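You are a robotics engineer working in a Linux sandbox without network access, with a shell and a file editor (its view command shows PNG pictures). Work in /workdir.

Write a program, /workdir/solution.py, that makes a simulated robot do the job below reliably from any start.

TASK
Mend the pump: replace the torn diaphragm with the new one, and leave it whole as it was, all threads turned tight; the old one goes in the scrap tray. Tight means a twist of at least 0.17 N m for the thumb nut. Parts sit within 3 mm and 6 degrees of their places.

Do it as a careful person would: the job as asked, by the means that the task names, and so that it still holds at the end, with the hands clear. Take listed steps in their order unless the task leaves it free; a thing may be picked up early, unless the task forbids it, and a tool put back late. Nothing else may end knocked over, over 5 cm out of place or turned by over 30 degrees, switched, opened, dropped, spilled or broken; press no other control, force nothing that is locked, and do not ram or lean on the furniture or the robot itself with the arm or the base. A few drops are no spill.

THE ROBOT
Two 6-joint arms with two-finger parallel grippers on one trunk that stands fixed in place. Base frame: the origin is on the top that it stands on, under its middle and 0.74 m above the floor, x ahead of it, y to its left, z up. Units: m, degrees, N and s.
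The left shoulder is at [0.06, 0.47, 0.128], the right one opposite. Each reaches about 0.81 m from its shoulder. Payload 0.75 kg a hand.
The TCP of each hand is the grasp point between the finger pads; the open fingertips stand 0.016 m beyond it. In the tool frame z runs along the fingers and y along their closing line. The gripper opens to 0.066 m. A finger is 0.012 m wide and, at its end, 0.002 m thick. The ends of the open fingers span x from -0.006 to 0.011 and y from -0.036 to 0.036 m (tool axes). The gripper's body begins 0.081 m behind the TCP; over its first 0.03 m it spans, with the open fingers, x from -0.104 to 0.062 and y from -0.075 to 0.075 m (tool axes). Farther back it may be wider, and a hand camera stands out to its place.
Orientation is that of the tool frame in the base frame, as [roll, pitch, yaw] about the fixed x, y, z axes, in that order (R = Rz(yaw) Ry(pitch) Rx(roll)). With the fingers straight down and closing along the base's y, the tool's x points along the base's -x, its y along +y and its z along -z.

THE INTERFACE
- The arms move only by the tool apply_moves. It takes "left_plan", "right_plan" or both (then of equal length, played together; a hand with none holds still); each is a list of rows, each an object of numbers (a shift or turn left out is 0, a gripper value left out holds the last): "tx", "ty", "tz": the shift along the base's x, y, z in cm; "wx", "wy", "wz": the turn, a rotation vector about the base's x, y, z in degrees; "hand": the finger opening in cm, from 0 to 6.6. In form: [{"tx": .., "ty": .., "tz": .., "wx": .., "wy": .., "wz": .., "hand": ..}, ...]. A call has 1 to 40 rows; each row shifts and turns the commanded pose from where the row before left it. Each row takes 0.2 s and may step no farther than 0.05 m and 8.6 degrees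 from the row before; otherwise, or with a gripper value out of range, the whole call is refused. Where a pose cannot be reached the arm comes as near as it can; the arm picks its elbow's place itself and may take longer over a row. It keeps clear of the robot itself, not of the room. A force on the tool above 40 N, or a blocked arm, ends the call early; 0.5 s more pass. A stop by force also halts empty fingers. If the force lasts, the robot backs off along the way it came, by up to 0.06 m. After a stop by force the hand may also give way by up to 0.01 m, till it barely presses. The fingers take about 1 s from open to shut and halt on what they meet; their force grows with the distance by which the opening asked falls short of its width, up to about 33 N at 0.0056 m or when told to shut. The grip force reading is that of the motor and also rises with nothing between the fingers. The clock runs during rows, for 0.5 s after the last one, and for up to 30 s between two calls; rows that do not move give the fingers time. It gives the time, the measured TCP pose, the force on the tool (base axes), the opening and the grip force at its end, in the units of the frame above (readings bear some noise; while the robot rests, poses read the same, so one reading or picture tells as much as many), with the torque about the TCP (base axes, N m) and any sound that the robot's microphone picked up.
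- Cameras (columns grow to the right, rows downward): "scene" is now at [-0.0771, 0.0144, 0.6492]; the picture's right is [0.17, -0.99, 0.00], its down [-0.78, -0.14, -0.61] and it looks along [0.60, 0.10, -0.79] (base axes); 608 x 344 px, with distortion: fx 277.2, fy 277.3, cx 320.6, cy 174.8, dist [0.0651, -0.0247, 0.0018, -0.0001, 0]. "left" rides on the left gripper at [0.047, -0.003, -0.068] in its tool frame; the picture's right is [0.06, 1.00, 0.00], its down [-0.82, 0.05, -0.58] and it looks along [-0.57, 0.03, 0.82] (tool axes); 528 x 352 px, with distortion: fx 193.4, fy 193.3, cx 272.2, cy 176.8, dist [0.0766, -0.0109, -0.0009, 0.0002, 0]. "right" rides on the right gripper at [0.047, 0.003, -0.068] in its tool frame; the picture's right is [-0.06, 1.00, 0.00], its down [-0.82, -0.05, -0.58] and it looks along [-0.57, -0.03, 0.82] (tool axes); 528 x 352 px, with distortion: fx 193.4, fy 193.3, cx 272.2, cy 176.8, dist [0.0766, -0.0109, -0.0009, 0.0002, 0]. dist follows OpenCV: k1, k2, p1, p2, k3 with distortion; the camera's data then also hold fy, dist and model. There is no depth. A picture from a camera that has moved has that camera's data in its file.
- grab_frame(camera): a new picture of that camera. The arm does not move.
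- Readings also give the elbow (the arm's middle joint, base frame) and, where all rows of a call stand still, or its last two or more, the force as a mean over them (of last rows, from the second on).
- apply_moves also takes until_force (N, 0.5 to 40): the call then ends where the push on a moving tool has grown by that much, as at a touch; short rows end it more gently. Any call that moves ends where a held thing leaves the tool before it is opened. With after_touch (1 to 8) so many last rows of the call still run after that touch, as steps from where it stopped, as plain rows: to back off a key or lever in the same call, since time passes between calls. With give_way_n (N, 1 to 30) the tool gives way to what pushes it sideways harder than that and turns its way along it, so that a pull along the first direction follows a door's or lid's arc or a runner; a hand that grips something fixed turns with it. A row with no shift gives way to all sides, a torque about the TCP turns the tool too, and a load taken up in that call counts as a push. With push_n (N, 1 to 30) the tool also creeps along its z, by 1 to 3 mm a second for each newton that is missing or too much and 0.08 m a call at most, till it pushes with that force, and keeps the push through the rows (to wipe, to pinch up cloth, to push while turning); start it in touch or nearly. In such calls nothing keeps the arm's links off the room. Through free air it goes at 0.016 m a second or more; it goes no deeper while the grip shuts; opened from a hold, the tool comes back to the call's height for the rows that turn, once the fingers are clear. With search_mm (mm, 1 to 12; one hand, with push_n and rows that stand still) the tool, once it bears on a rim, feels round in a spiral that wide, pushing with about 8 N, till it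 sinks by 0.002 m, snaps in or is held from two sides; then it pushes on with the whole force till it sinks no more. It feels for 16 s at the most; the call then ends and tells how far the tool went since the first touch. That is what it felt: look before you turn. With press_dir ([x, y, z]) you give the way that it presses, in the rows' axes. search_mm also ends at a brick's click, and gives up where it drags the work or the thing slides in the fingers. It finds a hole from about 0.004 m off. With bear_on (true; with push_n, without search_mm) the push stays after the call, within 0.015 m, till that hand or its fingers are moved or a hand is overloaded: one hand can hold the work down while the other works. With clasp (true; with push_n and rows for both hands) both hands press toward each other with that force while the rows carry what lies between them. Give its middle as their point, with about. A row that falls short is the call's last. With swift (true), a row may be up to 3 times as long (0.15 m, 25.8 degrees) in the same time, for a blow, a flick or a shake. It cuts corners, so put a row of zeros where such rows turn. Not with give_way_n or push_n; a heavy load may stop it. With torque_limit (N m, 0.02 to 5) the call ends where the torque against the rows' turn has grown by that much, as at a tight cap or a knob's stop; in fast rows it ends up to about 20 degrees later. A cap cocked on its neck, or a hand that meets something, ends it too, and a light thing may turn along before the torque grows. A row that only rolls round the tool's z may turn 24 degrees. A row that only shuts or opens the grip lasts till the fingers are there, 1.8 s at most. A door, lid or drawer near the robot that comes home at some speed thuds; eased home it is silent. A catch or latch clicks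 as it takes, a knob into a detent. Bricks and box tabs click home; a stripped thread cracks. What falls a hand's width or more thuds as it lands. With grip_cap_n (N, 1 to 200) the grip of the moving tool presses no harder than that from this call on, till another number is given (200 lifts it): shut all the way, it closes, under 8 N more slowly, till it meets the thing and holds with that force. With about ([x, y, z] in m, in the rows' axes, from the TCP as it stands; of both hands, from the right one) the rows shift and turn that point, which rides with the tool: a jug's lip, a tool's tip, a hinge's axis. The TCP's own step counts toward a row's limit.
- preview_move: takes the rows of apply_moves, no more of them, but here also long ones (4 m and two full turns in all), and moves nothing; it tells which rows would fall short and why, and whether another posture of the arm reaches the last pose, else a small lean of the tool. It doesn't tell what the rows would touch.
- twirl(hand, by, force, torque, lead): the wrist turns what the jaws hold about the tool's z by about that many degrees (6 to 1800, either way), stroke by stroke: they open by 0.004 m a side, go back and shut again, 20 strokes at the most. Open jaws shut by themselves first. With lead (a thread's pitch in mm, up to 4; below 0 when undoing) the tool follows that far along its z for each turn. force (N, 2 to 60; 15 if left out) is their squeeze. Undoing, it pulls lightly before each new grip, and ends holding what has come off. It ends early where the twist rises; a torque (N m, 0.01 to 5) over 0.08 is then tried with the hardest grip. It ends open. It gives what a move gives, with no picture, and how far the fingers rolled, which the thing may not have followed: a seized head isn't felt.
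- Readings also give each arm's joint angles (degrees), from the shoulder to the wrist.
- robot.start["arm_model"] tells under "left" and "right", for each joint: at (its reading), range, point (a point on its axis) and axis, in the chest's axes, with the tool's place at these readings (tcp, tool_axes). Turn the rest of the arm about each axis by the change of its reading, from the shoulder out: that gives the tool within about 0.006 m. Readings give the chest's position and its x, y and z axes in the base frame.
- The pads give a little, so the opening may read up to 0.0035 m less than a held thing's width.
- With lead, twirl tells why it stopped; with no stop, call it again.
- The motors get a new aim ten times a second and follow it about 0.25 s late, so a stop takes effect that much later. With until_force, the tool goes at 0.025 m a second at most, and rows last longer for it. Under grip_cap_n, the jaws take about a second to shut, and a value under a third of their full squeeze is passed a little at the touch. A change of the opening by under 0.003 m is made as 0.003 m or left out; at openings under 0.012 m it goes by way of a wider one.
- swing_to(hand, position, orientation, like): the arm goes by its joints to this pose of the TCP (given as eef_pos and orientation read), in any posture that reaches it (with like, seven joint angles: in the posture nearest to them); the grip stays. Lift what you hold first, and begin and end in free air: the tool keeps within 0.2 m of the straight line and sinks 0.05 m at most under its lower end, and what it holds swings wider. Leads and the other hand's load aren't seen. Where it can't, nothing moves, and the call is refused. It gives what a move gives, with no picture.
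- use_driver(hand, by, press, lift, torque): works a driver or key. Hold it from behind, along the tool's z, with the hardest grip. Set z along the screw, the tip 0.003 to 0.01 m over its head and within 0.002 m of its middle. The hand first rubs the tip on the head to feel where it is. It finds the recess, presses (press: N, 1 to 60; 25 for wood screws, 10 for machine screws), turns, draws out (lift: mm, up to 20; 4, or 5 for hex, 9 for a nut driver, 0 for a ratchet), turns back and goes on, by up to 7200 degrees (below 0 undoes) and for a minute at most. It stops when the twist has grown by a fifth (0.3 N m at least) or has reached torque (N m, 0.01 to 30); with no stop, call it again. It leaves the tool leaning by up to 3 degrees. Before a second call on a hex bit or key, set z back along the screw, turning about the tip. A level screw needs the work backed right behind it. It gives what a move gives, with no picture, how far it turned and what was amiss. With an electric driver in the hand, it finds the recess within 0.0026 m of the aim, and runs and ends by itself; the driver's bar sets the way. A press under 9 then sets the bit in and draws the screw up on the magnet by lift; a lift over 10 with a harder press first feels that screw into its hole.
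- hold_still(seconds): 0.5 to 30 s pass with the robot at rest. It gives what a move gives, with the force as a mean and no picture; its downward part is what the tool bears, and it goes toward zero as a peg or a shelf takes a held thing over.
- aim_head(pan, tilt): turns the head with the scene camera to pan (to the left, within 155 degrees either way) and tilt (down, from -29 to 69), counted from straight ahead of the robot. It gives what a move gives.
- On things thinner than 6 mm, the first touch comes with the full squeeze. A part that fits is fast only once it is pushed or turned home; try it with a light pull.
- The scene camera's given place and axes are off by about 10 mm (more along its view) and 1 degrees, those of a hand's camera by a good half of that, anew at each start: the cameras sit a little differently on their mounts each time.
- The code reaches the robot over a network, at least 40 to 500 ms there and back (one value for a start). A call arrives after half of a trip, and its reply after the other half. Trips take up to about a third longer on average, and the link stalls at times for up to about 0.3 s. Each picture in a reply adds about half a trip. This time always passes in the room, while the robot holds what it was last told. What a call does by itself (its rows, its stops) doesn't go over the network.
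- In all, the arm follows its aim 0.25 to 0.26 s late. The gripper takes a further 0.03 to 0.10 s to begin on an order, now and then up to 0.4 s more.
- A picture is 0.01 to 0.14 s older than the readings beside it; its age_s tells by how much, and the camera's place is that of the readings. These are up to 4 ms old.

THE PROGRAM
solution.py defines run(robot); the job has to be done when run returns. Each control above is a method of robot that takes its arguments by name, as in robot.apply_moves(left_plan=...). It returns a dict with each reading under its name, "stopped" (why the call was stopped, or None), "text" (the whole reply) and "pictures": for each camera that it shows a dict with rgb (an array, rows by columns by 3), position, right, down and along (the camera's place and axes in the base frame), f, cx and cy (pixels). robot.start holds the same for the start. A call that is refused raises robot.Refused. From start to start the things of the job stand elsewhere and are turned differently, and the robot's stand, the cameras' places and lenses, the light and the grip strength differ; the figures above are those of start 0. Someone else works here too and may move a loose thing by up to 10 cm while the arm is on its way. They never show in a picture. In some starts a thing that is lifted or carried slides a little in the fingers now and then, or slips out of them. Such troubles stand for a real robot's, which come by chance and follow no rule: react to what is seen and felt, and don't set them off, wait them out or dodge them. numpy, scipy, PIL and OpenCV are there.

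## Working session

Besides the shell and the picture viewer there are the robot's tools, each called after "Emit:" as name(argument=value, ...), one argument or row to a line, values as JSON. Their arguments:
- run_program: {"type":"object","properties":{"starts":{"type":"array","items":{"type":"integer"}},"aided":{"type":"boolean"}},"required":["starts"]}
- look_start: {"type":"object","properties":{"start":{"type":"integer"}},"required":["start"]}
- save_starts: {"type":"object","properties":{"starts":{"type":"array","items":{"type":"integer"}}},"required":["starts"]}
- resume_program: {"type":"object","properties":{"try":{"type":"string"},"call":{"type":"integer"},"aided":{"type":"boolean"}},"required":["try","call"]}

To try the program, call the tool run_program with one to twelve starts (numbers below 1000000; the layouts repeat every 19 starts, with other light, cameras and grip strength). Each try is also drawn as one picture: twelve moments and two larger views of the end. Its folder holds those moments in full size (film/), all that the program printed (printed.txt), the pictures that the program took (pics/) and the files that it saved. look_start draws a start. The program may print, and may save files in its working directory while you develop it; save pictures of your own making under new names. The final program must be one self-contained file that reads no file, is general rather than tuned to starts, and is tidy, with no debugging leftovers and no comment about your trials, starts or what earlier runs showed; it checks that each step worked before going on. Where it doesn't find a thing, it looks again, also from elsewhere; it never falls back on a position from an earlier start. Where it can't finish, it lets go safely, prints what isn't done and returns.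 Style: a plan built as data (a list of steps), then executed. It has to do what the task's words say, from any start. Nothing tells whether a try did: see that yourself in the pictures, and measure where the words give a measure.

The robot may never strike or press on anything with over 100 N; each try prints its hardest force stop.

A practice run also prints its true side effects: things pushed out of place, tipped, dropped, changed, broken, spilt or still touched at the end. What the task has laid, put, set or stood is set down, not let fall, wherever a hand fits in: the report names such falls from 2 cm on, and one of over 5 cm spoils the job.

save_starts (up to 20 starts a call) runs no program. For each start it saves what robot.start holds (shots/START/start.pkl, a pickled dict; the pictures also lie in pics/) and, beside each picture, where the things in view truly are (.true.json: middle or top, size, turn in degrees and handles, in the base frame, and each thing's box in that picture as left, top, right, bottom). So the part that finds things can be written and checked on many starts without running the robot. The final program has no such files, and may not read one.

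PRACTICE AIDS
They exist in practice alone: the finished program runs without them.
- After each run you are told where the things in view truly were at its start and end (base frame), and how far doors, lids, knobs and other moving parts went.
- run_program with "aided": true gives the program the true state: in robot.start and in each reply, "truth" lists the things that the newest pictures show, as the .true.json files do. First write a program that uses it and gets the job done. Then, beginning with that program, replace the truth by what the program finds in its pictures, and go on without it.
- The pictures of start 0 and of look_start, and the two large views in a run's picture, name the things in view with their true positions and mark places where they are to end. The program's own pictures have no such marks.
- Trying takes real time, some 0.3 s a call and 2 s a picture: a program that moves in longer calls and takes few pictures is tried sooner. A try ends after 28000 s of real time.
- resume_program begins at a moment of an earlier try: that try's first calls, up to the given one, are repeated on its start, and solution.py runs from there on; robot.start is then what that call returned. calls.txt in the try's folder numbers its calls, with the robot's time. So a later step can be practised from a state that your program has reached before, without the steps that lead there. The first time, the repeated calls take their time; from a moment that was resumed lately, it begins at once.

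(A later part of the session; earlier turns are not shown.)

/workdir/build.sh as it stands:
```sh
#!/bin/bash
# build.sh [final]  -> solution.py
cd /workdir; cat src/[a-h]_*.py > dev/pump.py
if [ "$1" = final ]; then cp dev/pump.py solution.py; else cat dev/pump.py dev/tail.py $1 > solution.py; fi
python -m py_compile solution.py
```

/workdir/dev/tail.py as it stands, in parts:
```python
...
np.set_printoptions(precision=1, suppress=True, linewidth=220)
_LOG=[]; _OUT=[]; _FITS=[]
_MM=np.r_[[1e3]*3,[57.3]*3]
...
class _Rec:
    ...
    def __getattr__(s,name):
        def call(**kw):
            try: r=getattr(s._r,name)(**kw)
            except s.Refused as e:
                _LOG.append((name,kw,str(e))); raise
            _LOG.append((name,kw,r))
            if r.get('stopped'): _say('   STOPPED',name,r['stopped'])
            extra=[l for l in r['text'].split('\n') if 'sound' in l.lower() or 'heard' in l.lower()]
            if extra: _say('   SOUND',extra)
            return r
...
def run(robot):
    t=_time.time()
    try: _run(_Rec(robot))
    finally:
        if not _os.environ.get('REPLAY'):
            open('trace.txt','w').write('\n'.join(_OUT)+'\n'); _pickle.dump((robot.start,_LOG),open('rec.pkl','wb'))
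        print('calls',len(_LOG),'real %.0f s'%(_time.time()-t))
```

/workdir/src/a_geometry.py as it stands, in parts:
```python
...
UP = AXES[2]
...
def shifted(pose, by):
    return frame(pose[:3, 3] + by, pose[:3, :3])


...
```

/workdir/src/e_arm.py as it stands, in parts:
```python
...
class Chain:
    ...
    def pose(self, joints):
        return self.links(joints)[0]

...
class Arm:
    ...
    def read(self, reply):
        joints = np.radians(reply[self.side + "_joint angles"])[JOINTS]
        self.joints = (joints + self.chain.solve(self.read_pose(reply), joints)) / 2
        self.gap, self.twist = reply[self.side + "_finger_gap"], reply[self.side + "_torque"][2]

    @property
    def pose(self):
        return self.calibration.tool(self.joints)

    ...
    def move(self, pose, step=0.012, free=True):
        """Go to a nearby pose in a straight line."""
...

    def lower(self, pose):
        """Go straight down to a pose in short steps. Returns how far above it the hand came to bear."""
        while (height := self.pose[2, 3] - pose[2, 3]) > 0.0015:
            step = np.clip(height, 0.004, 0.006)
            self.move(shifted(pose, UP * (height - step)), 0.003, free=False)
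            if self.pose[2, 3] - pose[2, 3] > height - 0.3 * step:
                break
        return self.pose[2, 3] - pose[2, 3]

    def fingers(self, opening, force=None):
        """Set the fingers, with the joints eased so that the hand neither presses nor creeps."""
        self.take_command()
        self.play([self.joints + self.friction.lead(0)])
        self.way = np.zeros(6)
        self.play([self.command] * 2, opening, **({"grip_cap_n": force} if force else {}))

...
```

```bash
cd /workdir/runs/027_start0; cut -c1-200 trace.txt | head -150
```

```text
  10       search 0.68 [-230.   60.    0.] y52.0 l0.0
  10 > survey
  10     route left [array([300., 470., 335.])]
  12     route right [array([ 300., -470.,  335.])]
  20       search 0.94 [164. 105.   0.] y40.0 l0.0 0.40 [-52. 132.   0.] y-150.0 l0.0
  20       search 0.90 [158.  81.   0.] y40.0 l0.0 0.31 [71. 15.  0.] y100.0 l0.0
  20       search 0.91 [167.  90.   0.] y50.0 l0.0 0.42 [-76. 156.   0.] y30.0 l0.0
  20       search 0.60 [410. 170.   0.] y72.0 l0.0 0.18 [395.  70.   0.] y90.0 l0.0
  20       search 0.66 [405. 145.   0.] y72.0 l0.0 0.18 [385.  45.   0.] y78.0 l0.0
  20       search 0.60 [415. 155.   0.] y78.0 l0.0 0.17 [405.  55.   0.] y96.0 l0.0
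  20       search 1.00 [247.5 -65.    0. ] y70.0 l0.0 0.50 [167.5 165.    0. ] y70.0 l0.0
  20       search 1.00 [245.  -92.5   0. ] y70.0 l0.0 0.53 [230.  102.5   0. ] y80.0 l0.0
  20       search 0.99 [252.5 -80.    0. ] y70.0 l0.0 0.49 [190. 150.   0.] y20.0 l0.0
  20 > measure_pump
  20     route left [array([156., 134., 250.])]
  22       fit#0 q0.96 [-1.1  0.4  1.2  0.6 -0.4 -0.1]
  23       search 0.91 [152. 105.   0.] y48.0 l0.0
  23       fit#1 q0.85 [ 1.2  2.9 -4.2  1.8 -0.6 -2.5]
  23       fit#2 q0.85 [ 1.2  2.9 -4.2  1.8 -0.6 -2.5]
  23     route left [array([132., 111., 217.])]
  25       fit#3 q0.83 [ 1.9  0.   0.3  0.  -0.3 -0.1]
  25     route left [array([147.,  83., 197.])]
  27       fit#4 q0.88 [ 0.4  0.5  0.5  0.1 -0.  -0. ]
  27     route left [array([147.,  84., 210.]), array([182., 130., 210.]), array([182., 130., 197.])]
  31       fit#5 q0.87 [-0.1 -0.6  0.4 -0.   0.  -0. ]
  31     route left [array([173.,  93., 198.])]
  33       fit#6 q0.84 [ 0.4  0.2  0.2 -0.   0.1 -0. ]
  33     route left [array([172.,  93., 210.]), array([142., 150., 210.]), array([142., 150., 193.])]
  37       fit#7 q0.80 [0.3 0.  0.2 0.  0.  0. ]
  37     pump [158.7  95.6  -0. ] y45.3 l0.1 [ 0.1 -0.1 -0.4 -0.6 -1.5 -0.1] [-0.8  0.6 -1.7  0.6  0.3  0.4]
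  37 > undo first nut
  37     route left [array([155.,  73., 187.])]
  41       fit#8 q0.89 [ 0.5  0.4 -0.1 -0.   0.  -0. ]
  42     settle [-0.5  0.8  0.6  0.2  0.  -0. ]
  45     lower [-0.4  0.5 -0.5  0.  -0.   0.1] F[ 1.1 -0.8  2.7]
  45     settle [-0.4  0.5 -0.5  0.  -0.   0.1]
  46     settle [-0.3  0.  -1.  -0.1 -0.  -0. ]
  49     roll -10 Mz -0.17 gap 0.022 True
  50     roll -1 Mz -0.07 gap 0.022 True
  51     roll 9 Mz -0.03 gap 0.022 True
  52     roll 18 Mz -0.05 gap 0.022 True
  61     settle [-0.3  0.2  1.9  0.3 -0.   0.1]
  64     roll 140 Mz -0.04 gap 0.0228 True
  73     settle [-0.5  0.4  0.2 -0.3  0.   0.1]
  76     roll 139 Mz -0.03 gap 0.022 True
  85     settle [ 0.2  0.2 -0.8 -0.1 -0.1  0.1]
  88     roll 139 Mz -0.01 gap 0.0228 True
  92     settle [-0.  -0.3 -0.  -0.4  0.1 -0.3]
  95     roll 139 Mz -0.01 gap 0.0232 True
 103     settle [-0.  -0.3 -1.3 -0.2 -0.1  0. ]
 106     roll 139 Mz -0.05 gap 0.0224 True
 110     settle [-0.3  0.2 -0.6 -0.1 -0.2 -0. ]
 113     roll 139 Mz -0.03 gap 0.0228 True
 119     settle [ 0.1  0.2  0.6 -0.1 -0.2  0.4]
 122     roll 140 Mz 0.0 gap 0.0232 True
 126     settle [ 0.2  0.  -1.   0.1 -0.1  0. ]
 129     roll 140 Mz -0.02 gap 0.0228 True
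 132     settle [ 0.2 -0.1 -0.3 -0.1 -0.1 -0.2]
 135     roll 139 Mz 0.03 gap 0.022 True
 138       fit#9 q0.73 [-0.1  0.3  0.1  0.1 -0.4  0. ]
 138     grip [-0.4  0.2 17.1 -0.2 -0.4 17.6] gap 0.022 world [158.7  70.3 166.7] y45.8 l0.6
 138 > lay_down first nut left
 138     route left [array([155.,  76., 210.]), array([204., 285., 210.]), array([204., 285.,  60.])]
 142       fit#10 q0.84 [ 0.2 -0.1  0.   0.1 -0.4  0. ]
 142     grip [-0.6  0.1 17.1 -0.3 -0.8 17.6] gap 0.022 world [209.2 281.9  42.5] y-60.1 l0.1
 142 > set_down left
 146    STOPPED apply_moves stopped in row 5 (left hand): the force on the tool passed its limit at 43 N (the readings are from after the stop); the commanded pose is now the measured one
 146 > recover
 146 > lay_down first nut left
 146     route left [array([205., 285., 210.]), array([204., 285.,  60.])]
 150       fit#11 q0.82 [ 0.   0.1 -0.   0.1 -0.3  0. ]
 150     grip [-0.6  0.1 17.1 -0.3 -1.1 17.6] gap 0.022 world [209.9 279.4  43.8] y-60.1 l0.2
 150 > set_down left
 154    STOPPED apply_moves stopped in row 4 (left hand): the force on the tool passed its limit at 45 N (the readings are from after the stop); the commanded pose is now the measured one
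 154 > recover
 154 > lay_down first nut left
 154     route left [array([204., 285., 210.]), array([204., 285.,  60.])]
 158       fit#12 q0.79 [ 0.1  0.   0.   0.1 -0.3  0. ]
 158     grip [-0.7  0.1 17.1 -0.4 -1.4 17.6] gap 0.022 world [210.3 279.5  44.3] y-59.9 l0.3
 158 > set_down left
 162    STOPPED apply_moves stopped in row 5 (left hand): the force on the tool passed its limit at 45 N (the readings are from after the stop); the commanded pose is now the measured one
 162 > recover
 162 > lay_down first nut left
 162     route left [array([204., 285., 210.]), array([204., 285.,  60.])]
 166       fit#13 q0.82 [ 0.1 -0.   0.   0.1 -0.2  0. ]
 166     grip [-0.8  0.1 17.1 -0.4 -1.6 17.6] gap 0.022 world [209.7 280.9  44.1] y-60.2 l0.2
 166 > set_down left
 170    STOPPED apply_moves stopped in row 5 (left hand): the force on the tool passed its limit at 42 N (the readings are from after the stop); the commanded pose is now the measured one
 170 > recover
 170 > lay_down first nut left
 170     route left [array([204., 285., 210.]), array([204., 285.,  60.])]
 174       fit#14 q0.82 [ 0.   0.   0.   0.1 -0.2 -0. ]
 174     grip [-0.8  0.1 17.  -0.5 -1.9 17.6] gap 0.022 world [210.  278.8  45.7] y-60.5 l0.3
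 174 > set_down left
 178    STOPPED apply_moves stopped in row 5 (left hand): the force on the tool passed its limit at 44 N (the readings are from after the stop); the commanded pose is now the measured one
 178 > recover
 178 > lay_down first nut left
 178     route left [array([205., 286., 210.]), array([204., 285.,  60.])]
 182       fit#15 q0.82 [ 0.   0.   0.   0.1 -0.2  0. ]
 182     grip [-0.8  0.1 17.  -0.6 -2.1 17.6] gap 0.022 world [210.4 280.3  44.1] y-59.9 l0.3
 182 > set_down left
 186    STOPPED apply_moves stopped in row 5 (left hand): the force on the tool passed its limit at 43 N (the readings are from after the stop); the commanded pose is now the measured one
 186 > lay_down first nut left
 186     route left [array([204., 286., 210.]), array([204., 285.,  60.])]
 190       fit#16 q0.79 [ 0.   0.  -0.1  0.1 -0.1  0. ]
 190     grip [-0.9  0.1 17.1 -0.6 -2.2 17.6] gap 0.022 world [209.5 279.8  45.4] y-60.0 l0.3
 190 > set_down left
 194    STOPPED apply_moves stopped in row 5 (left hand): the force on the tool passed its limit at 48 N (the readings are from after the stop); the commanded pose is now the measured one
 194     route left [array([204., 286., 210.]), array([295., 468., 333.]), array([295., 468., 333.])]
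```

```bash
cd /workdir/dev; cat > rec.py <<'E'
import pickle,sys,numpy as np
from scipy.spatial.transform import Rotation as Rot
np.set_printoptions(precision=1,suppress=True,linewidth=220)
def load(run): return pickle.load(open(f'/workdir/runs/{run}/rec.pkl','rb'))
if __name__=='__main__':
    st,L=load(sys.argv[1]); a,b=int(sys.argv[2]),int(sys.argv[3]); side='left'
    for i,(n,k,r) in enumerate(L):
        side='left' if 'left_plan' in k or k.get('hand')=='left' or k.get('camera')=='left' else 'right' if 'right_plan' in k or k.get('hand')=='right' or k.get('camera')=='right' else side
        if a<=i+1<=b:
            rows=k.get(side+'_plan'); s=''
            if rows: s='%2d rows %s %s'%(len(rows),np.array([sum(x.get(c,0) for x in rows)*m for c,m in (('tx',10),('ty',10),('tz',10),('wz',1))]),rows[-1].get('hand',''))
            if isinstance(r,str): print(i+1,n,s,'REFUSED',r); continue
            print(i+1,n[:5],side[0],s,{x:y for x,y in k.items() if x in('grip_cap_n','torque_limit','until_force')} or '','t%.0f'%r['time_s'],np.array(r[side+'_eef_pos'])*1e3,'F',np.array(r[side+'_force']),'Mz',r[side+'_torque'][2],'gap',r[side+'_finger_gap'],r[side+'_gripper_force'],(r['stopped'] or '')[:60])
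E
python rec.py 027_start0 130 156; python rec.py 027_start0 42 66
```

```text
130 apply l  1 rows [ 0.  -0.   0.6 -0.4]   t201 [155.3  75.8 156.6] F [-0.8  0.3 -0.3] Mz -0.03 gap 0.0228 16.4 
131 apply l  2 rows [0. 0. 0. 0.] 3.4000000000000004  t202 [155.5  76.  156.8] F [ 0.1  0.1 -0.7] Mz -0.01 gap 0.0338 0.1 
132 apply l 14 rows [  -0.    -0.     0.  -279.6] 3.4000000000000004  t205 [155.2  75.8 156.9] F [-0.2 -0.1  0.3] Mz -0.01 gap 0.0338 0.1 
133 apply l  1 rows [ 0.  -0.2  0.1  0.3]   t206 [155.5  75.9 157. ] F [ 1.  -0.3  0.5] Mz 0.0 gap 0.0338 0.0 
134 apply l  2 rows [0. 0. 0. 0.] 0 {'grip_cap_n': 16} t208 [155.1  75.6 157.2] F [-0.6  1.1  0.3] Mz 0.01 gap 0.022 15.9 
135 apply l 13 rows [  0.    0.   -0.  279.7]   t211 [155.   75.8 157.3] F [-0.6 -1.1  0. ] Mz 0.03 gap 0.022 16.2 
136 apply l  5 rows [ 0.1 -0.3 15.2 -0. ]   t213 [155.3  75.6 161.9] F [-0.6 -0.2 -2.3] Mz 0.0 gap 0.022 15.5 
137 apply l  7 rows [-0.2  0.6 18.8 -0. ]   t215 [155.4  75.7 180.8] F [ 0.   0.5 -3.1] Mz 0.01 gap 0.022 16.0 
42 apply l  4 rows [-2.9  2.6 -7.9 -0. ]   t66 [154.4  73.6 173.8] F [ 1.2 -4.8  1.7] Mz -0.03 gap 0.0422 0.0 
43 apply l  5 rows [  2.   -1.9 -19.    0. ]   t67 [154.8  72.8 167.9] F [ 0.2 -0.4  2.3] Mz 0.02 gap 0.0422 0.0 
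44 apply l  5 rows [-0.8 -0.1 -6.   0. ]   t69 [154.6  73.2 161.1] F [ 0.3 -1.3  2.1] Mz -0.01 gap 0.0422 0.1 
45 apply l  4 rows [ 0.1  0.1 -5.   0. ]   t70 [154.5  73.4 156.5] F [ 1.1 -0.8  2.7] Mz -0.01 gap 0.0422 0.0 
46 apply l  3 rows [ 0.2 -0.7 -0.   0.6]   t71 [154.6  73.1 155.9] F [ 0.7 -1.1  1.8] Mz 0.02 gap 0.0422 0.0 
47 apply l  1 rows [-0.5 -0.1  8.  -0.2]   t72 [154.1  73.  155.7] F [ 0.2 -2.6  0.2] Mz -0.01 gap 0.0422 0.1 
48 apply l  2 rows [0. 0. 0. 0.] 0 {'grip_cap_n': 200} t74 [154.8  73.1 155.6] F [-0.1 -2.3  2.3] Mz 0.02 gap 0.022 33.5 
49 apply l  1 rows [ 0.  0. -0. 10.]   t75 [155.3  72.9 155.6] F [ 1.5 -2.3  4.4] Mz -0.17 gap 0.022 32.7 
50 apply l  1 rows [ 0.   0.  -0.   9.3]   t76 [155.8  73.  155.7] F [ 1.2 -2.6  3.5] Mz -0.07 gap 0.022 33.2 
51 apply l  1 rows [ 0.   0.  -0.   9.2]   t76 [156.3  73.1 155.7] F [ 2.8 -1.6  4. ] Mz -0.03 gap 0.022 33.2 
52 apply l  1 rows [ 0.   0.  -0.   9.5]   t77 [156.7  73.4 155.7] F [ 3.7 -1.2  5.1] Mz -0.05 gap 0.022 32.5 
53 apply l  1 rows [ 2.1  0.4 -0.4 -0.6]   t78 [156.7  73.4 155.7] F [ 1.3 -2.4  3.9] Mz 0.04 gap 0.022 33.0 
54 apply l  2 rows [0. 0. 0. 0.] 3.4000000000000004  t80 [156.3  73.4 155.8] F [-0.9  2.  -0.5] Mz -0.01 gap 0.0342 0.1 
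55 apply l  8 rows [  -0.1    0.     0.  -157.9] 3.4000000000000004  t82 [156.3  73.5 156. ] F [-0.1  2.1 -0.4] Mz -0.01 gap 0.0342 0.1 
56 apply l  3 rows [-2.   3.4  8.5  1. ]   t83 [154.7  75.2 156.4] F [ 1.8 -3.4 -0.5] Mz 0.0 gap 0.0342 0.1 
57 apply l  3 rows [0.8 0.5 0.7 0. ]   t84 [154.7  75.3 156.7] F [ 1.1 -3.4 -0.1] Mz 0.0 gap 0.0342 0.1 
58 apply l  3 rows [0.3 0.2 0.4 0. ]   t85 [154.7  75.3 156.9] F [ 1.1 -2.5 -0.7] Mz -0.02 gap 0.0342 0.1 
59 apply l  3 rows [0.3 0.1 0.4 0.1]   t86 [156.   75.8 158.3] F [ 2.2 -4.7  0.2] Mz 0.01 gap 0.0342 0.1 
60 apply l  3 rows [-1.  -0.3  0.  -0.2]   t88 [155.   76.3 158.6] F [ 0.  -2.4 -1.6] Mz 0.01 gap 0.0342 0.0 
61 apply l  3 rows [ 0.9 -1.   0.  -0. ]   t89 [155.   76.2 158.9] F [ 0.1 -1.9 -1.9] Mz 0.02 gap 0.0342 0.0 
62 apply l  1 rows [-0.2 -0.2 -5.6  0.1]   t90 [155.2  75.9 159. ] F [ 0.4 -1.6  0.3] Mz 0.03 gap 0.0342 0.1 
63 apply l  2 rows [0. 0. 0. 0.] 0 {'grip_cap_n': 16} t91 [154.9  75.9 159.1] F [ 0.8 -2.3 -0.3] Mz -0.01 gap 0.0232 15.4 
64 apply l 13 rows [  0.    0.   -0.  278.9]   t95 [155.2  76.1 159.6] F [-0.3  2.7 -0.6] Mz -0.04 gap 0.0228 15.3 
65 apply l  1 rows [ 0.1 -0.1  0.4 -0.3]   t96 [155.2  76.1 159.6] F [ 0.5  2.4 -0.6] Mz -0.05 gap 0.0228 15.1 
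66 apply l  2 rows [0. 0. 0. 0.] 3.4000000000000004  t97 [155.2  76.1 159.7] F [ 0.3  0.3 -1. ] Mz -0.01 gap 0.0338 0.1 Traceback (most recent call last):
  File "/workdir/dev/rec.py", line 13, in <module>
    print(i+1,n[:5],side[0],s,{x:y for x,y in k.items() if x in('grip_cap_n','torque_limit','until_force')} or '','t%.0f'%r['time_s'],np.array(r[side+'_eef_pos'])*1e3,'F',np.array(r[side+'_force']),'Mz',r[side+'_torque'][2],'gap',r[side+'_finger_gap'],r[side+'_gripper_force'],(r['stopped'] or '')[:60])
                                                                                                                          ~^^^^^^^^^^
KeyError: 'time_s'
```

```bash
cd /workdir/dev; sed -i "s/            if isinstance(r,str)/            if n=='grab_frame': print(i+1,'picture',k); continue\n            if isinstance(r,str)/" rec.py; python rec.py 027_start0 138 156; python - <<'E'
from rec import *
st,L=load('027_start0'); print(L[137][2].keys()); print(L[145][2]['text'])
print([ (t['name'],t['centre'],t['tilt']) for t in L[141][2]['truth'] if 'nut' in t['name']])
E
```

```text
138 picture {'camera': 'left'}
139 apply l  4 rows [-0.9  1.6 28.9 -0.3]   t218 [155.5  75.6 209.7] F [-0.4 -0.1 -3.2] Mz 0.0 gap 0.022 16.2 
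140 apply l 20 rows [  46.8  210.4  -12.1 -106.4]   t222 [202.6 284.5 213.6] F [ 1.7 -3.1  1.1] Mz 0.0 gap 0.022 16.0 
141 apply l  9 rows [   1.5    0.1 -161.2    1. ]   t225 [202.8 287.2  57.3] F [ 0.1 -0.5  2. ] Mz -0.03 gap 0.022 16.1 
142 picture {'camera': 'left'}
143 apply l  5 rows [  0.8  -1.4 -30.3   0.2]   t227 [203.9 286.   28.4] F [ 0.2 -0.6  3. ] Mz -0.02 gap 0.022 16.1 
144 apply l  5 rows [-0.8 -0.8 -5.8 -0.2]   t228 [204.5 285.4  21.9] F [ 0.9 -1.1  1.6] Mz 0.0 gap 0.022 15.7 
145 apply l  5 rows [ 0.   0.2 -6.3  0. ]   t230 [204.7 285.   15.9] F [ 1.  -0.6 10.1] Mz 0.01 gap 0.022 16.0 
146 apply l  5 rows [-0.1  0.1 -5.9 -0. ]   t232 [204.6 284.9  15.8] F [-2.3  1.2  7.5] Mz 0.05 gap 0.022 16.1 stopped in row 5 (left hand): the force on the tool passed i
147 swing l   t233 [204.6 284.8  15.9] F [-1.3 -0.2  2. ] Mz 0.0 gap 0.022 15.5 
148 apply l 11 rows [ -2.3   2.9 201.2  -1.2]   t236 [204.1 285.6 209.9] F [ 0.3 -0.7 -3.4] Mz 0.0 gap 0.022 16.2 
149 apply l  9 rows [  -0.8    0.4 -163.1    0.7]   t239 [203.7 284.6  58.8] F [-0.5 -0.5  0.5] Mz -0.01 gap 0.022 15.8 
150 picture {'camera': 'left'}
151 apply l  5 rows [ -0.3   0.9 -31.6   0. ]   t240 [204.3 286.4  27.2] F [ 1.6 -0.6  1.5] Mz -0.02 gap 0.022 15.8 
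152 apply l  5 rows [-0.9 -1.1 -6.   0.2]   t242 [202.9 284.6  20.6] F [ 0.6 -0.3  1.6] Mz -0.04 gap 0.022 16.5 
153 apply l  5 rows [ 1.2  1.  -6.5  0.1]   t244 [203.9 284.8  16.1] F [-1.4 -0.4 12.2] Mz -0.03 gap 0.022 15.9 
154 apply l  5 rows [-0.   0.1 -4.7 -0.3]   t245 [203.9 284.7  16. ] F [-0.6  1.3  8.8] Mz 0.01 gap 0.022 16.6 stopped in row 4 (left hand): the force on the tool passed i
155 swing l   t247 [203.7 285.   16.2] F [-1.1  1.6 -1.5] Mz -0.02 gap 0.022 15.9 
156 apply l 11 rows [ -2.6   3.1 201.1  -1.8]   t250 [203.3 284.8 210.8] F [-0.2 -0.9 -3. ] Mz 0.01 gap 0.022 16.0 
dict_keys(['stopped', 'text', 'taken', 'truth', 'pictures'])
time_s: 231.5
left_eef_pos: [0.2046, 0.2849, 0.0158]
left_orientation: [-179.8, -2.7, 138.5]
left_force: [-2.3, 1.2, 7.5]
left_mean force: [-6.88, 8.32, 35.61]
left_torque: [-0.01, -0.17, 0.05]
left_finger_gap: 0.022
left_gripper_force: 16.1
left_joint angles: [51.4, -4.4, 0.0, 140.6, 0.9, 46.5, 9.2]
left_elbow: [0.0829, 0.442, 0.4319]
right_eef_pos: [0.3013, -0.4698, 0.3361]
right_orientation: [-179.9, -0.1, -179.9]
right_force: [0.1, -0.7, 0.0]
right_mean force: [-0.24, -0.32, 0.02]
right_torque: [0.02, 0.01, 0.0]
right_finger_gap: 0.0661
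right_gripper_force: 0.1
right_joint angles: [0.1, -18.7, 0.0, 88.3, -0.1, 110.5, -0.1]
right_elbow: [0.0198, -0.4701, 0.431]
left joints allow a turn about the tool's z of: [180.0, -160.0]
chest position: [0.0001, 0.0001, 0.1282]
chest axes: [[1.0, 0.0, 0.0001], [0.0, 1.0, 0.0001], [-0.0001, -0.0001, 1.0]]
head pan, tilt: [0.0, 61.9]
stops so far: 1, the hardest at 43 N
stopped in row 5 (left hand): the force on the tool passed its limit at 43 N (the readings are from after the stop); the commanded pose is now the measured one
[('thumb nut', [0.202, 0.282, 0.05], 1), ('thumb nut', [0.152, 0.122, 0.146], 0)]
```

```bash
cd /workdir/src; python - <<'E'
s=open('e_arm.py').read()
a=s.index('    def lower(self, pose):'); b=s.index('    def fingers(self')
s=s[:a]+'''    def lower(self, pose, push=6):
        """Go straight down to a pose in short steps. Returns how far above it the hand came to bear."""
        aim = height = self.pose[2, 3] - pose[2, 3]
        idle = max(self.lift, 0)
        while height > 0.0015 and height - aim < 0.007 and self.lift < idle + push + 3:
            aim = max(aim - 0.0035, 0) if aim > 0.0015 else aim - 0.002
            self.move(shifted(pose, UP * aim), 0.02, free=False)
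            height, idle = self.pose[2, 3] - pose[2, 3], min(idle, max(self.lift, 0))
        return height

'''+s[b:]
s=s.replace('''        self.gap, self.twist = reply[self.side + "_finger_gap"], reply[self.side + "_torque"][2]
''','''        self.gap = reply[self.side + "_finger_gap"]
        self.lift, self.twist = reply[self.side + "_force"][2], reply[self.side + "_torque"][2]
''')
open('e_arm.py','w').write(s)
s=open('../dev/tail.py').read()
s=s.replace("            try: r=getattr(s._r,name)(**kw)\n","            t=_time.time()\n            try: r=getattr(s._r,name)(**kw); _T[name]=_T.get(name,0)+_time.time()-t\n").replace("_LOG=[];","_T={}; _LOG=[];").replace("%(_time.time()-t))","%(_time.time()-t),{k:round(v) for k,v in _T.items()},'cpu %.0f'%_time.process_time())")
open('../dev/tail.py','w').write(s)
E
/workdir/build.sh
```

```text
(no output)
```

Emit:
run_program(
  starts=[0],
  aided=true,
)

```text
start 0: the program ran to its end; ended at 839 s after 599 calls; force stops 0; side effects: none; picture: runs/028_start0/film.png
truly, at the start (base frame, m): new diaphragm middle [0.237, -0.078, 0.006], turned 163.0 degrees; valve head middle [0.152, 0.095, 0.124], turned 45.0 degrees; thumb nut middle [0.152, 0.069, 0.146], turned 45.0 degrees; thumb nut middle [0.152, 0.122, 0.146], turned 45.0 degrees; torn diaphragm middle [0.152, 0.095, 0.104], turned 45.0 degrees; mend scrap top [0.401, 0.158, 0.004], turned 76.0 degrees; scrap tray middle [0.401, 0.158, 0.015], turned 76.0 degrees
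truly, at the end (base frame, m): new diaphragm middle [0.152, 0.095, 0.104], turned -135.0 degrees; valve head middle [0.152, 0.095, 0.124], turned 45.0 degrees; thumb nut middle [0.186, 0.288, 0.011], turned -138.0 degrees; thumb nut middle [0.344, 0.349, 0.009], turned -11.0 degrees; torn diaphragm middle [0.4, 0.159, 0.01], turned 78.0 degrees; mend scrap top [0.401, 0.158, 0.004], turned 76.0 degrees
take the first nut off: the first nut left the fingers
take the second nut off: the second nut does not show well in the fingers
take the second nut off: the second nut does not lie as it was laid
put the torn diaphragm in the scrap tray: the tray has been moved
put the torn diaphragm in the scrap tray: the tray has been moved
put the torn diaphragm in the scrap tray: the tray has been moved
fit the new diaphragm: the new diaphragm left the fingers
put the first nut on: the first nut is not between the fingers
put the first nut on: the first nut has been moved
put the first nut on: the first nut is not between the fingers
put the first nut on: the first nut is not between the fingers
put the first nut on: the first nut is not between the fingers
put the first nut on: the first nut is not between the fingers
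Not done: put the first nut on; run the first nut down; put the second nut on; run the second nut down; tighten the first nut; tighten the second nut; take the hands clear
calls 599 real 558 s {'aim_head': 8, 'grab_frame': 42, 'swing_to': 2, 'apply_moves': 477} cpu 30
```

```bash
cd /workdir; ls; wc -l src/*.py; cat build.sh; ls runs | tail -20
```

```text
__pycache__
build.sh
dev
mont.py
pics
runs
shots
solution.py
src
start0
  112 src/a_geometry.py
  112 src/b_search.py
  171 src/c_edges.py
  128 src/d_parts.py
  324 src/e_arm.py
   81 src/f_room.py
  620 src/g_job.py
   52 src/h_plan.py
 1600 total
#!/bin/bash
# build.sh [final]  -> solution.py
cd /workdir; cat src/[a-h]_*.py > dev/pump.py
if [ "$1" = final ]; then cp dev/pump.py solution.py; else cat dev/pump.py dev/tail.py $1 > solution.py; fi
python -m py_compile solution.py
025_start1
025_start10
025_start11
025_start12
025_start2
025_start3
025_start5
025_start6
025_start7
025_start8
025_start9
026_start13
026_start14
026_start15
026_start16
026_start17
026_start18
026_start23
027_start0
028_start0
```

```bash
cd /workdir; cat src/a_geometry.py src/b_search.py
```

```text
"""Mend the pump: nuts off, head off, torn diaphragm to the tray, new one on, head on, nuts tight.

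Things are found by colour patterns and measured by fitting edge models to the hand's pictures.
The same pictures calibrate each arm, so that a part can be put over the studs within a millimetre.
"""
from collections import namedtuple
from functools import cached_property
from itertools import groupby, product

import cv2
import numpy as np
from scipy.spatial.transform import Rotation

AXES = np.eye(3)
UP = AXES[2]


class Setback(Exception):
    """A step did not work this time."""


class Lost(Setback):
    """The thing that a hand carried has left the fingers."""


# ---------------------------------------------------------------- geometry

def frame(place=(0, 0, 0), axes=AXES):
    pose = np.eye(4)
    pose[:3, 3], pose[:3, :3] = place, axes
    return pose


def turn(vector):
    return cv2.Rodrigues(np.asarray(vector, float))[0]


def upright(place, yaw=0.0):
    return frame(place, turn(UP * np.radians(yaw)))


def rotvec(axes):
    return Rotation.from_matrix(axes).as_rotvec()


def inv(pose):
    return frame(-pose[:3, :3].T @ pose[:3, 3], pose[:3, :3].T)


def twist(step):
    return frame(step[:3], turn(step[3:6]))


def untwist(pose):
    return np.r_[pose[:3, 3], rotvec(pose[:3, :3])]


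def carry(pose, points):
    return points @ pose[:3, :3].T + pose[:3, 3]


def shifted(pose, by):
    return frame(pose[:3, 3] + by, pose[:3, :3])


def apart(a, b):
    """Shift and turn from pose b to pose a, in the base's axes."""
    return np.r_[a[:3, 3] - b[:3, 3], rotvec(a[:3, :3] @ b[:3, :3].T)]


def between(a, b, share):
    step = apart(b, a) * share
    return frame(a[:3, 3] + step[:3], turn(step[3:]) @ a[:3, :3])


def yaw_of(pose):
    return np.degrees(np.arctan2(pose[1, 0], pose[0, 0]))


def lean_of(pose):
    return np.degrees(np.arccos(np.clip(pose[2, 2], -1, 1)))


def wrap(angle, period=360):
    return (angle + period / 2) % period - period / 2


def span(a, b):
    """Level distance between two poses."""
    return np.linalg.norm(a[:2, 3] - b[:2, 3])


def fingers_down(place, yaw):
    """Tool pose with the fingers straight down and the camera looking along yaw."""
    return upright(place, yaw) @ frame(axes=np.diag([-1.0, 1, -1]))


def ramp(value, low, high):
    return np.clip((value - low) / (high - low), 0, 1)


def circle(radius, count, at=(0, 0)):
    angles = np.arange(count) * 2 * np.pi / count
    return np.c_[np.cos(angles), np.sin(angles)] * radius + at


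def border(half_x, half_y, count):
    shares = (np.arange(count) + 0.5) / count * 2 - 1
    return np.array([point for u in shares for s in (-1, 1)
                     for point in ((u * half_x, s * half_y), (s * half_x, u * half_y))])


# ---------------------------------------------------------------- pictures and colour search

class View:
    """A picture with its lens, its camera's place and a mask of what hides the scene."""

    def __init__(self, picture, place=None):
        self.picture = picture
        self.height, self.width = picture["rgb"].shape[:2]
        self.image = cv2.GaussianBlur(picture["rgb"].astype(np.float32), (0, 0), 0.6)
        self.mask = np.zeros((self.height, self.width), np.uint8)
        if place is None:
            axes = np.array([picture[k] for k in ("right", "down", "along")], float).T
            place = frame(picture["position"], Rotation.from_matrix(axes).as_matrix())
        self.place = place

    def project(self, points):
        """Pixels of points given in the camera's frame."""
        lens = self.picture
        depth = np.maximum(points[..., 2], 1e-3)
        x, y = np.clip(points[..., 0] / depth, -1.9, 1.9), np.clip(points[..., 1] / depth, -1.5, 1.5)
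        k1, k2, p1, p2, k3 = map(float, lens["dist"])
        r2 = x * x + y * y
        gain = 1 + r2 * (k1 + r2 * (k2 + r2 * k3))
        return np.stack([lens["f"] * (x * gain + 2 * p1 * x * y + p2 * (r2 + 2 * x * x)) + lens["cx"],
                         lens["fy"] * (y * gain + p1 * (r2 + 2 * y * y) + 2 * p2 * x * y) + lens["cy"]], -1)

    def pixels(self, points):
        return self.project(carry(inv(self.place), points)).astype(np.float32)

    @cached_property
    def colours(self):
        """How much each pixel looks like each colour; 'shade' is log brightness against the bench."""
        logs = np.log(self.image + 8)
        red, blue, shade = logs[..., 0] - logs[..., 1], logs[..., 2] - logs[..., 1], logs.mean(2)
        green = ramp(-red, 0.1, 0.24) * ramp(-blue, -0.02, 0.08) * ramp(shade, 3.5, 3.9)
        shade = shade - (np.median(shade[green > 0.9]) if np.mean(green > 0.9) > 0.02 else 4.7)
        grey = ramp(np.abs(red + 0.03), 0.24, 0.14) * ramp(np.abs(blue), 0.24, 0.14)
        maps = dict(green=green, shade=shade, warmth=red - blue,
                    white=grey * ramp(shade, 0.1, 0.6),
                    dark=(1 - green) * ramp(shade, 0.15, -0.25),
                    brass=ramp(red - blue, 0.1, 0.4) * ramp(-blue, 0.08, 0.3) * ramp(red, -0.15, -0.03)
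                    * ramp(red, 0.8, 0.55) * ramp(shade, -1.0, -0.5),
                    red=ramp(red, 0.25, 0.5) * ramp(blue, -0.45, -0.25),
                    blue=ramp(blue, 0.15, 0.4))
        maps["metal"] = np.maximum(maps["brass"], (1 - green) * ramp(shade, 0.3, 0.6))
        return {name: layer.astype(np.float32) for name, layer in maps.items()}


def top_view(views, colour, points):
    """The mean of a colour at a grid of points over the views that show them, and how many do."""
    total, count = 0, 0
    for view in views:
        pixels = view.pixels(points)
        shown = cv2.remap((view.mask == 0).astype(np.float32), pixels, None, cv2.INTER_NEAREST)
        total = total + shown * cv2.remap(view.colours[colour], pixels, None, cv2.INTER_LINEAR,
                                          borderMode=cv2.BORDER_REPLICATE)
        count = count + shown
    return total / np.maximum(count, 1), count


def level_grid(centre, cells, step, height):
    axis = np.arange(-cells, cells + 1) * step
    x, y = np.meshgrid(axis + centre[0], axis + centre[1])
    return np.stack([x, y, np.full_like(x, height)], -1).astype(np.float32)


# A cue holds where a colour's mean at some points, less its mean at others, rises from low to high.
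Cue = namedtuple("Cue", "colour more less low high")


def at(height, *groups):
    points = np.vstack(groups)
    return np.c_[points, np.full(len(points), height)]


def search(views, cues, centre, radius, step, yaws, base=0.0, count=3):
    """The best (score, pose) pairs of an upright thing whose foot is at the height base."""
    inner = int(radius / step)
    margin = 1 + int(max(np.hypot(*points[:, :2].T).max() for cue in cues
                         for points in (cue.more, cue.less) if points is not None) / step + 0.5)
    size, layers = 2 * inner + 1, {}

    def mean(colour, points, yaw):
        if points is None:
            return 0
        total = np.zeros((size, size), np.float32)
        offsets = np.rint(carry(upright((0, 0, 0), yaw), points)[:, :2] / step).astype(int) + margin
        for (i, j), height in zip(offsets, points[:, 2]):
            if (colour, height) not in layers:
                layer, shown = top_view(views, colour, level_grid(centre, inner + margin, step, base + height))
                layers[colour, height] = np.where(shown > 0, layer, np.float32(0.3 * (colour == "green")))
            total += layers[colour, height][j:j + size, i:i + size]
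        return total / len(points)

    best, best_yaw = np.zeros((size, size), np.float32), np.zeros((size, size))
    for yaw in yaws:
        score = 1
        for cue in cues:
            value = mean(cue.colour, cue.more, yaw) - mean(cue.colour, cue.less, yaw)
            score = score * (0.01 + ramp(value, cue.low, cue.high))
        score = cv2.GaussianBlur(score, (0, 0), 0.6)
        best_yaw[score > best] = yaw
        best = np.maximum(best, score)
    found = []
    for _ in range(count):
        j, i = np.unravel_index(best.argmax(), best.shape)
        place = (centre[0] + (i - inner) * step, centre[1] + (j - inner) * step, base)
        found.append((float(best[j, i]) ** (1 / len(cues)), upright(place, best_yaw[j, i])))
        cv2.circle(best, (int(i), int(j)), margin, 0, -1)
    return found
```

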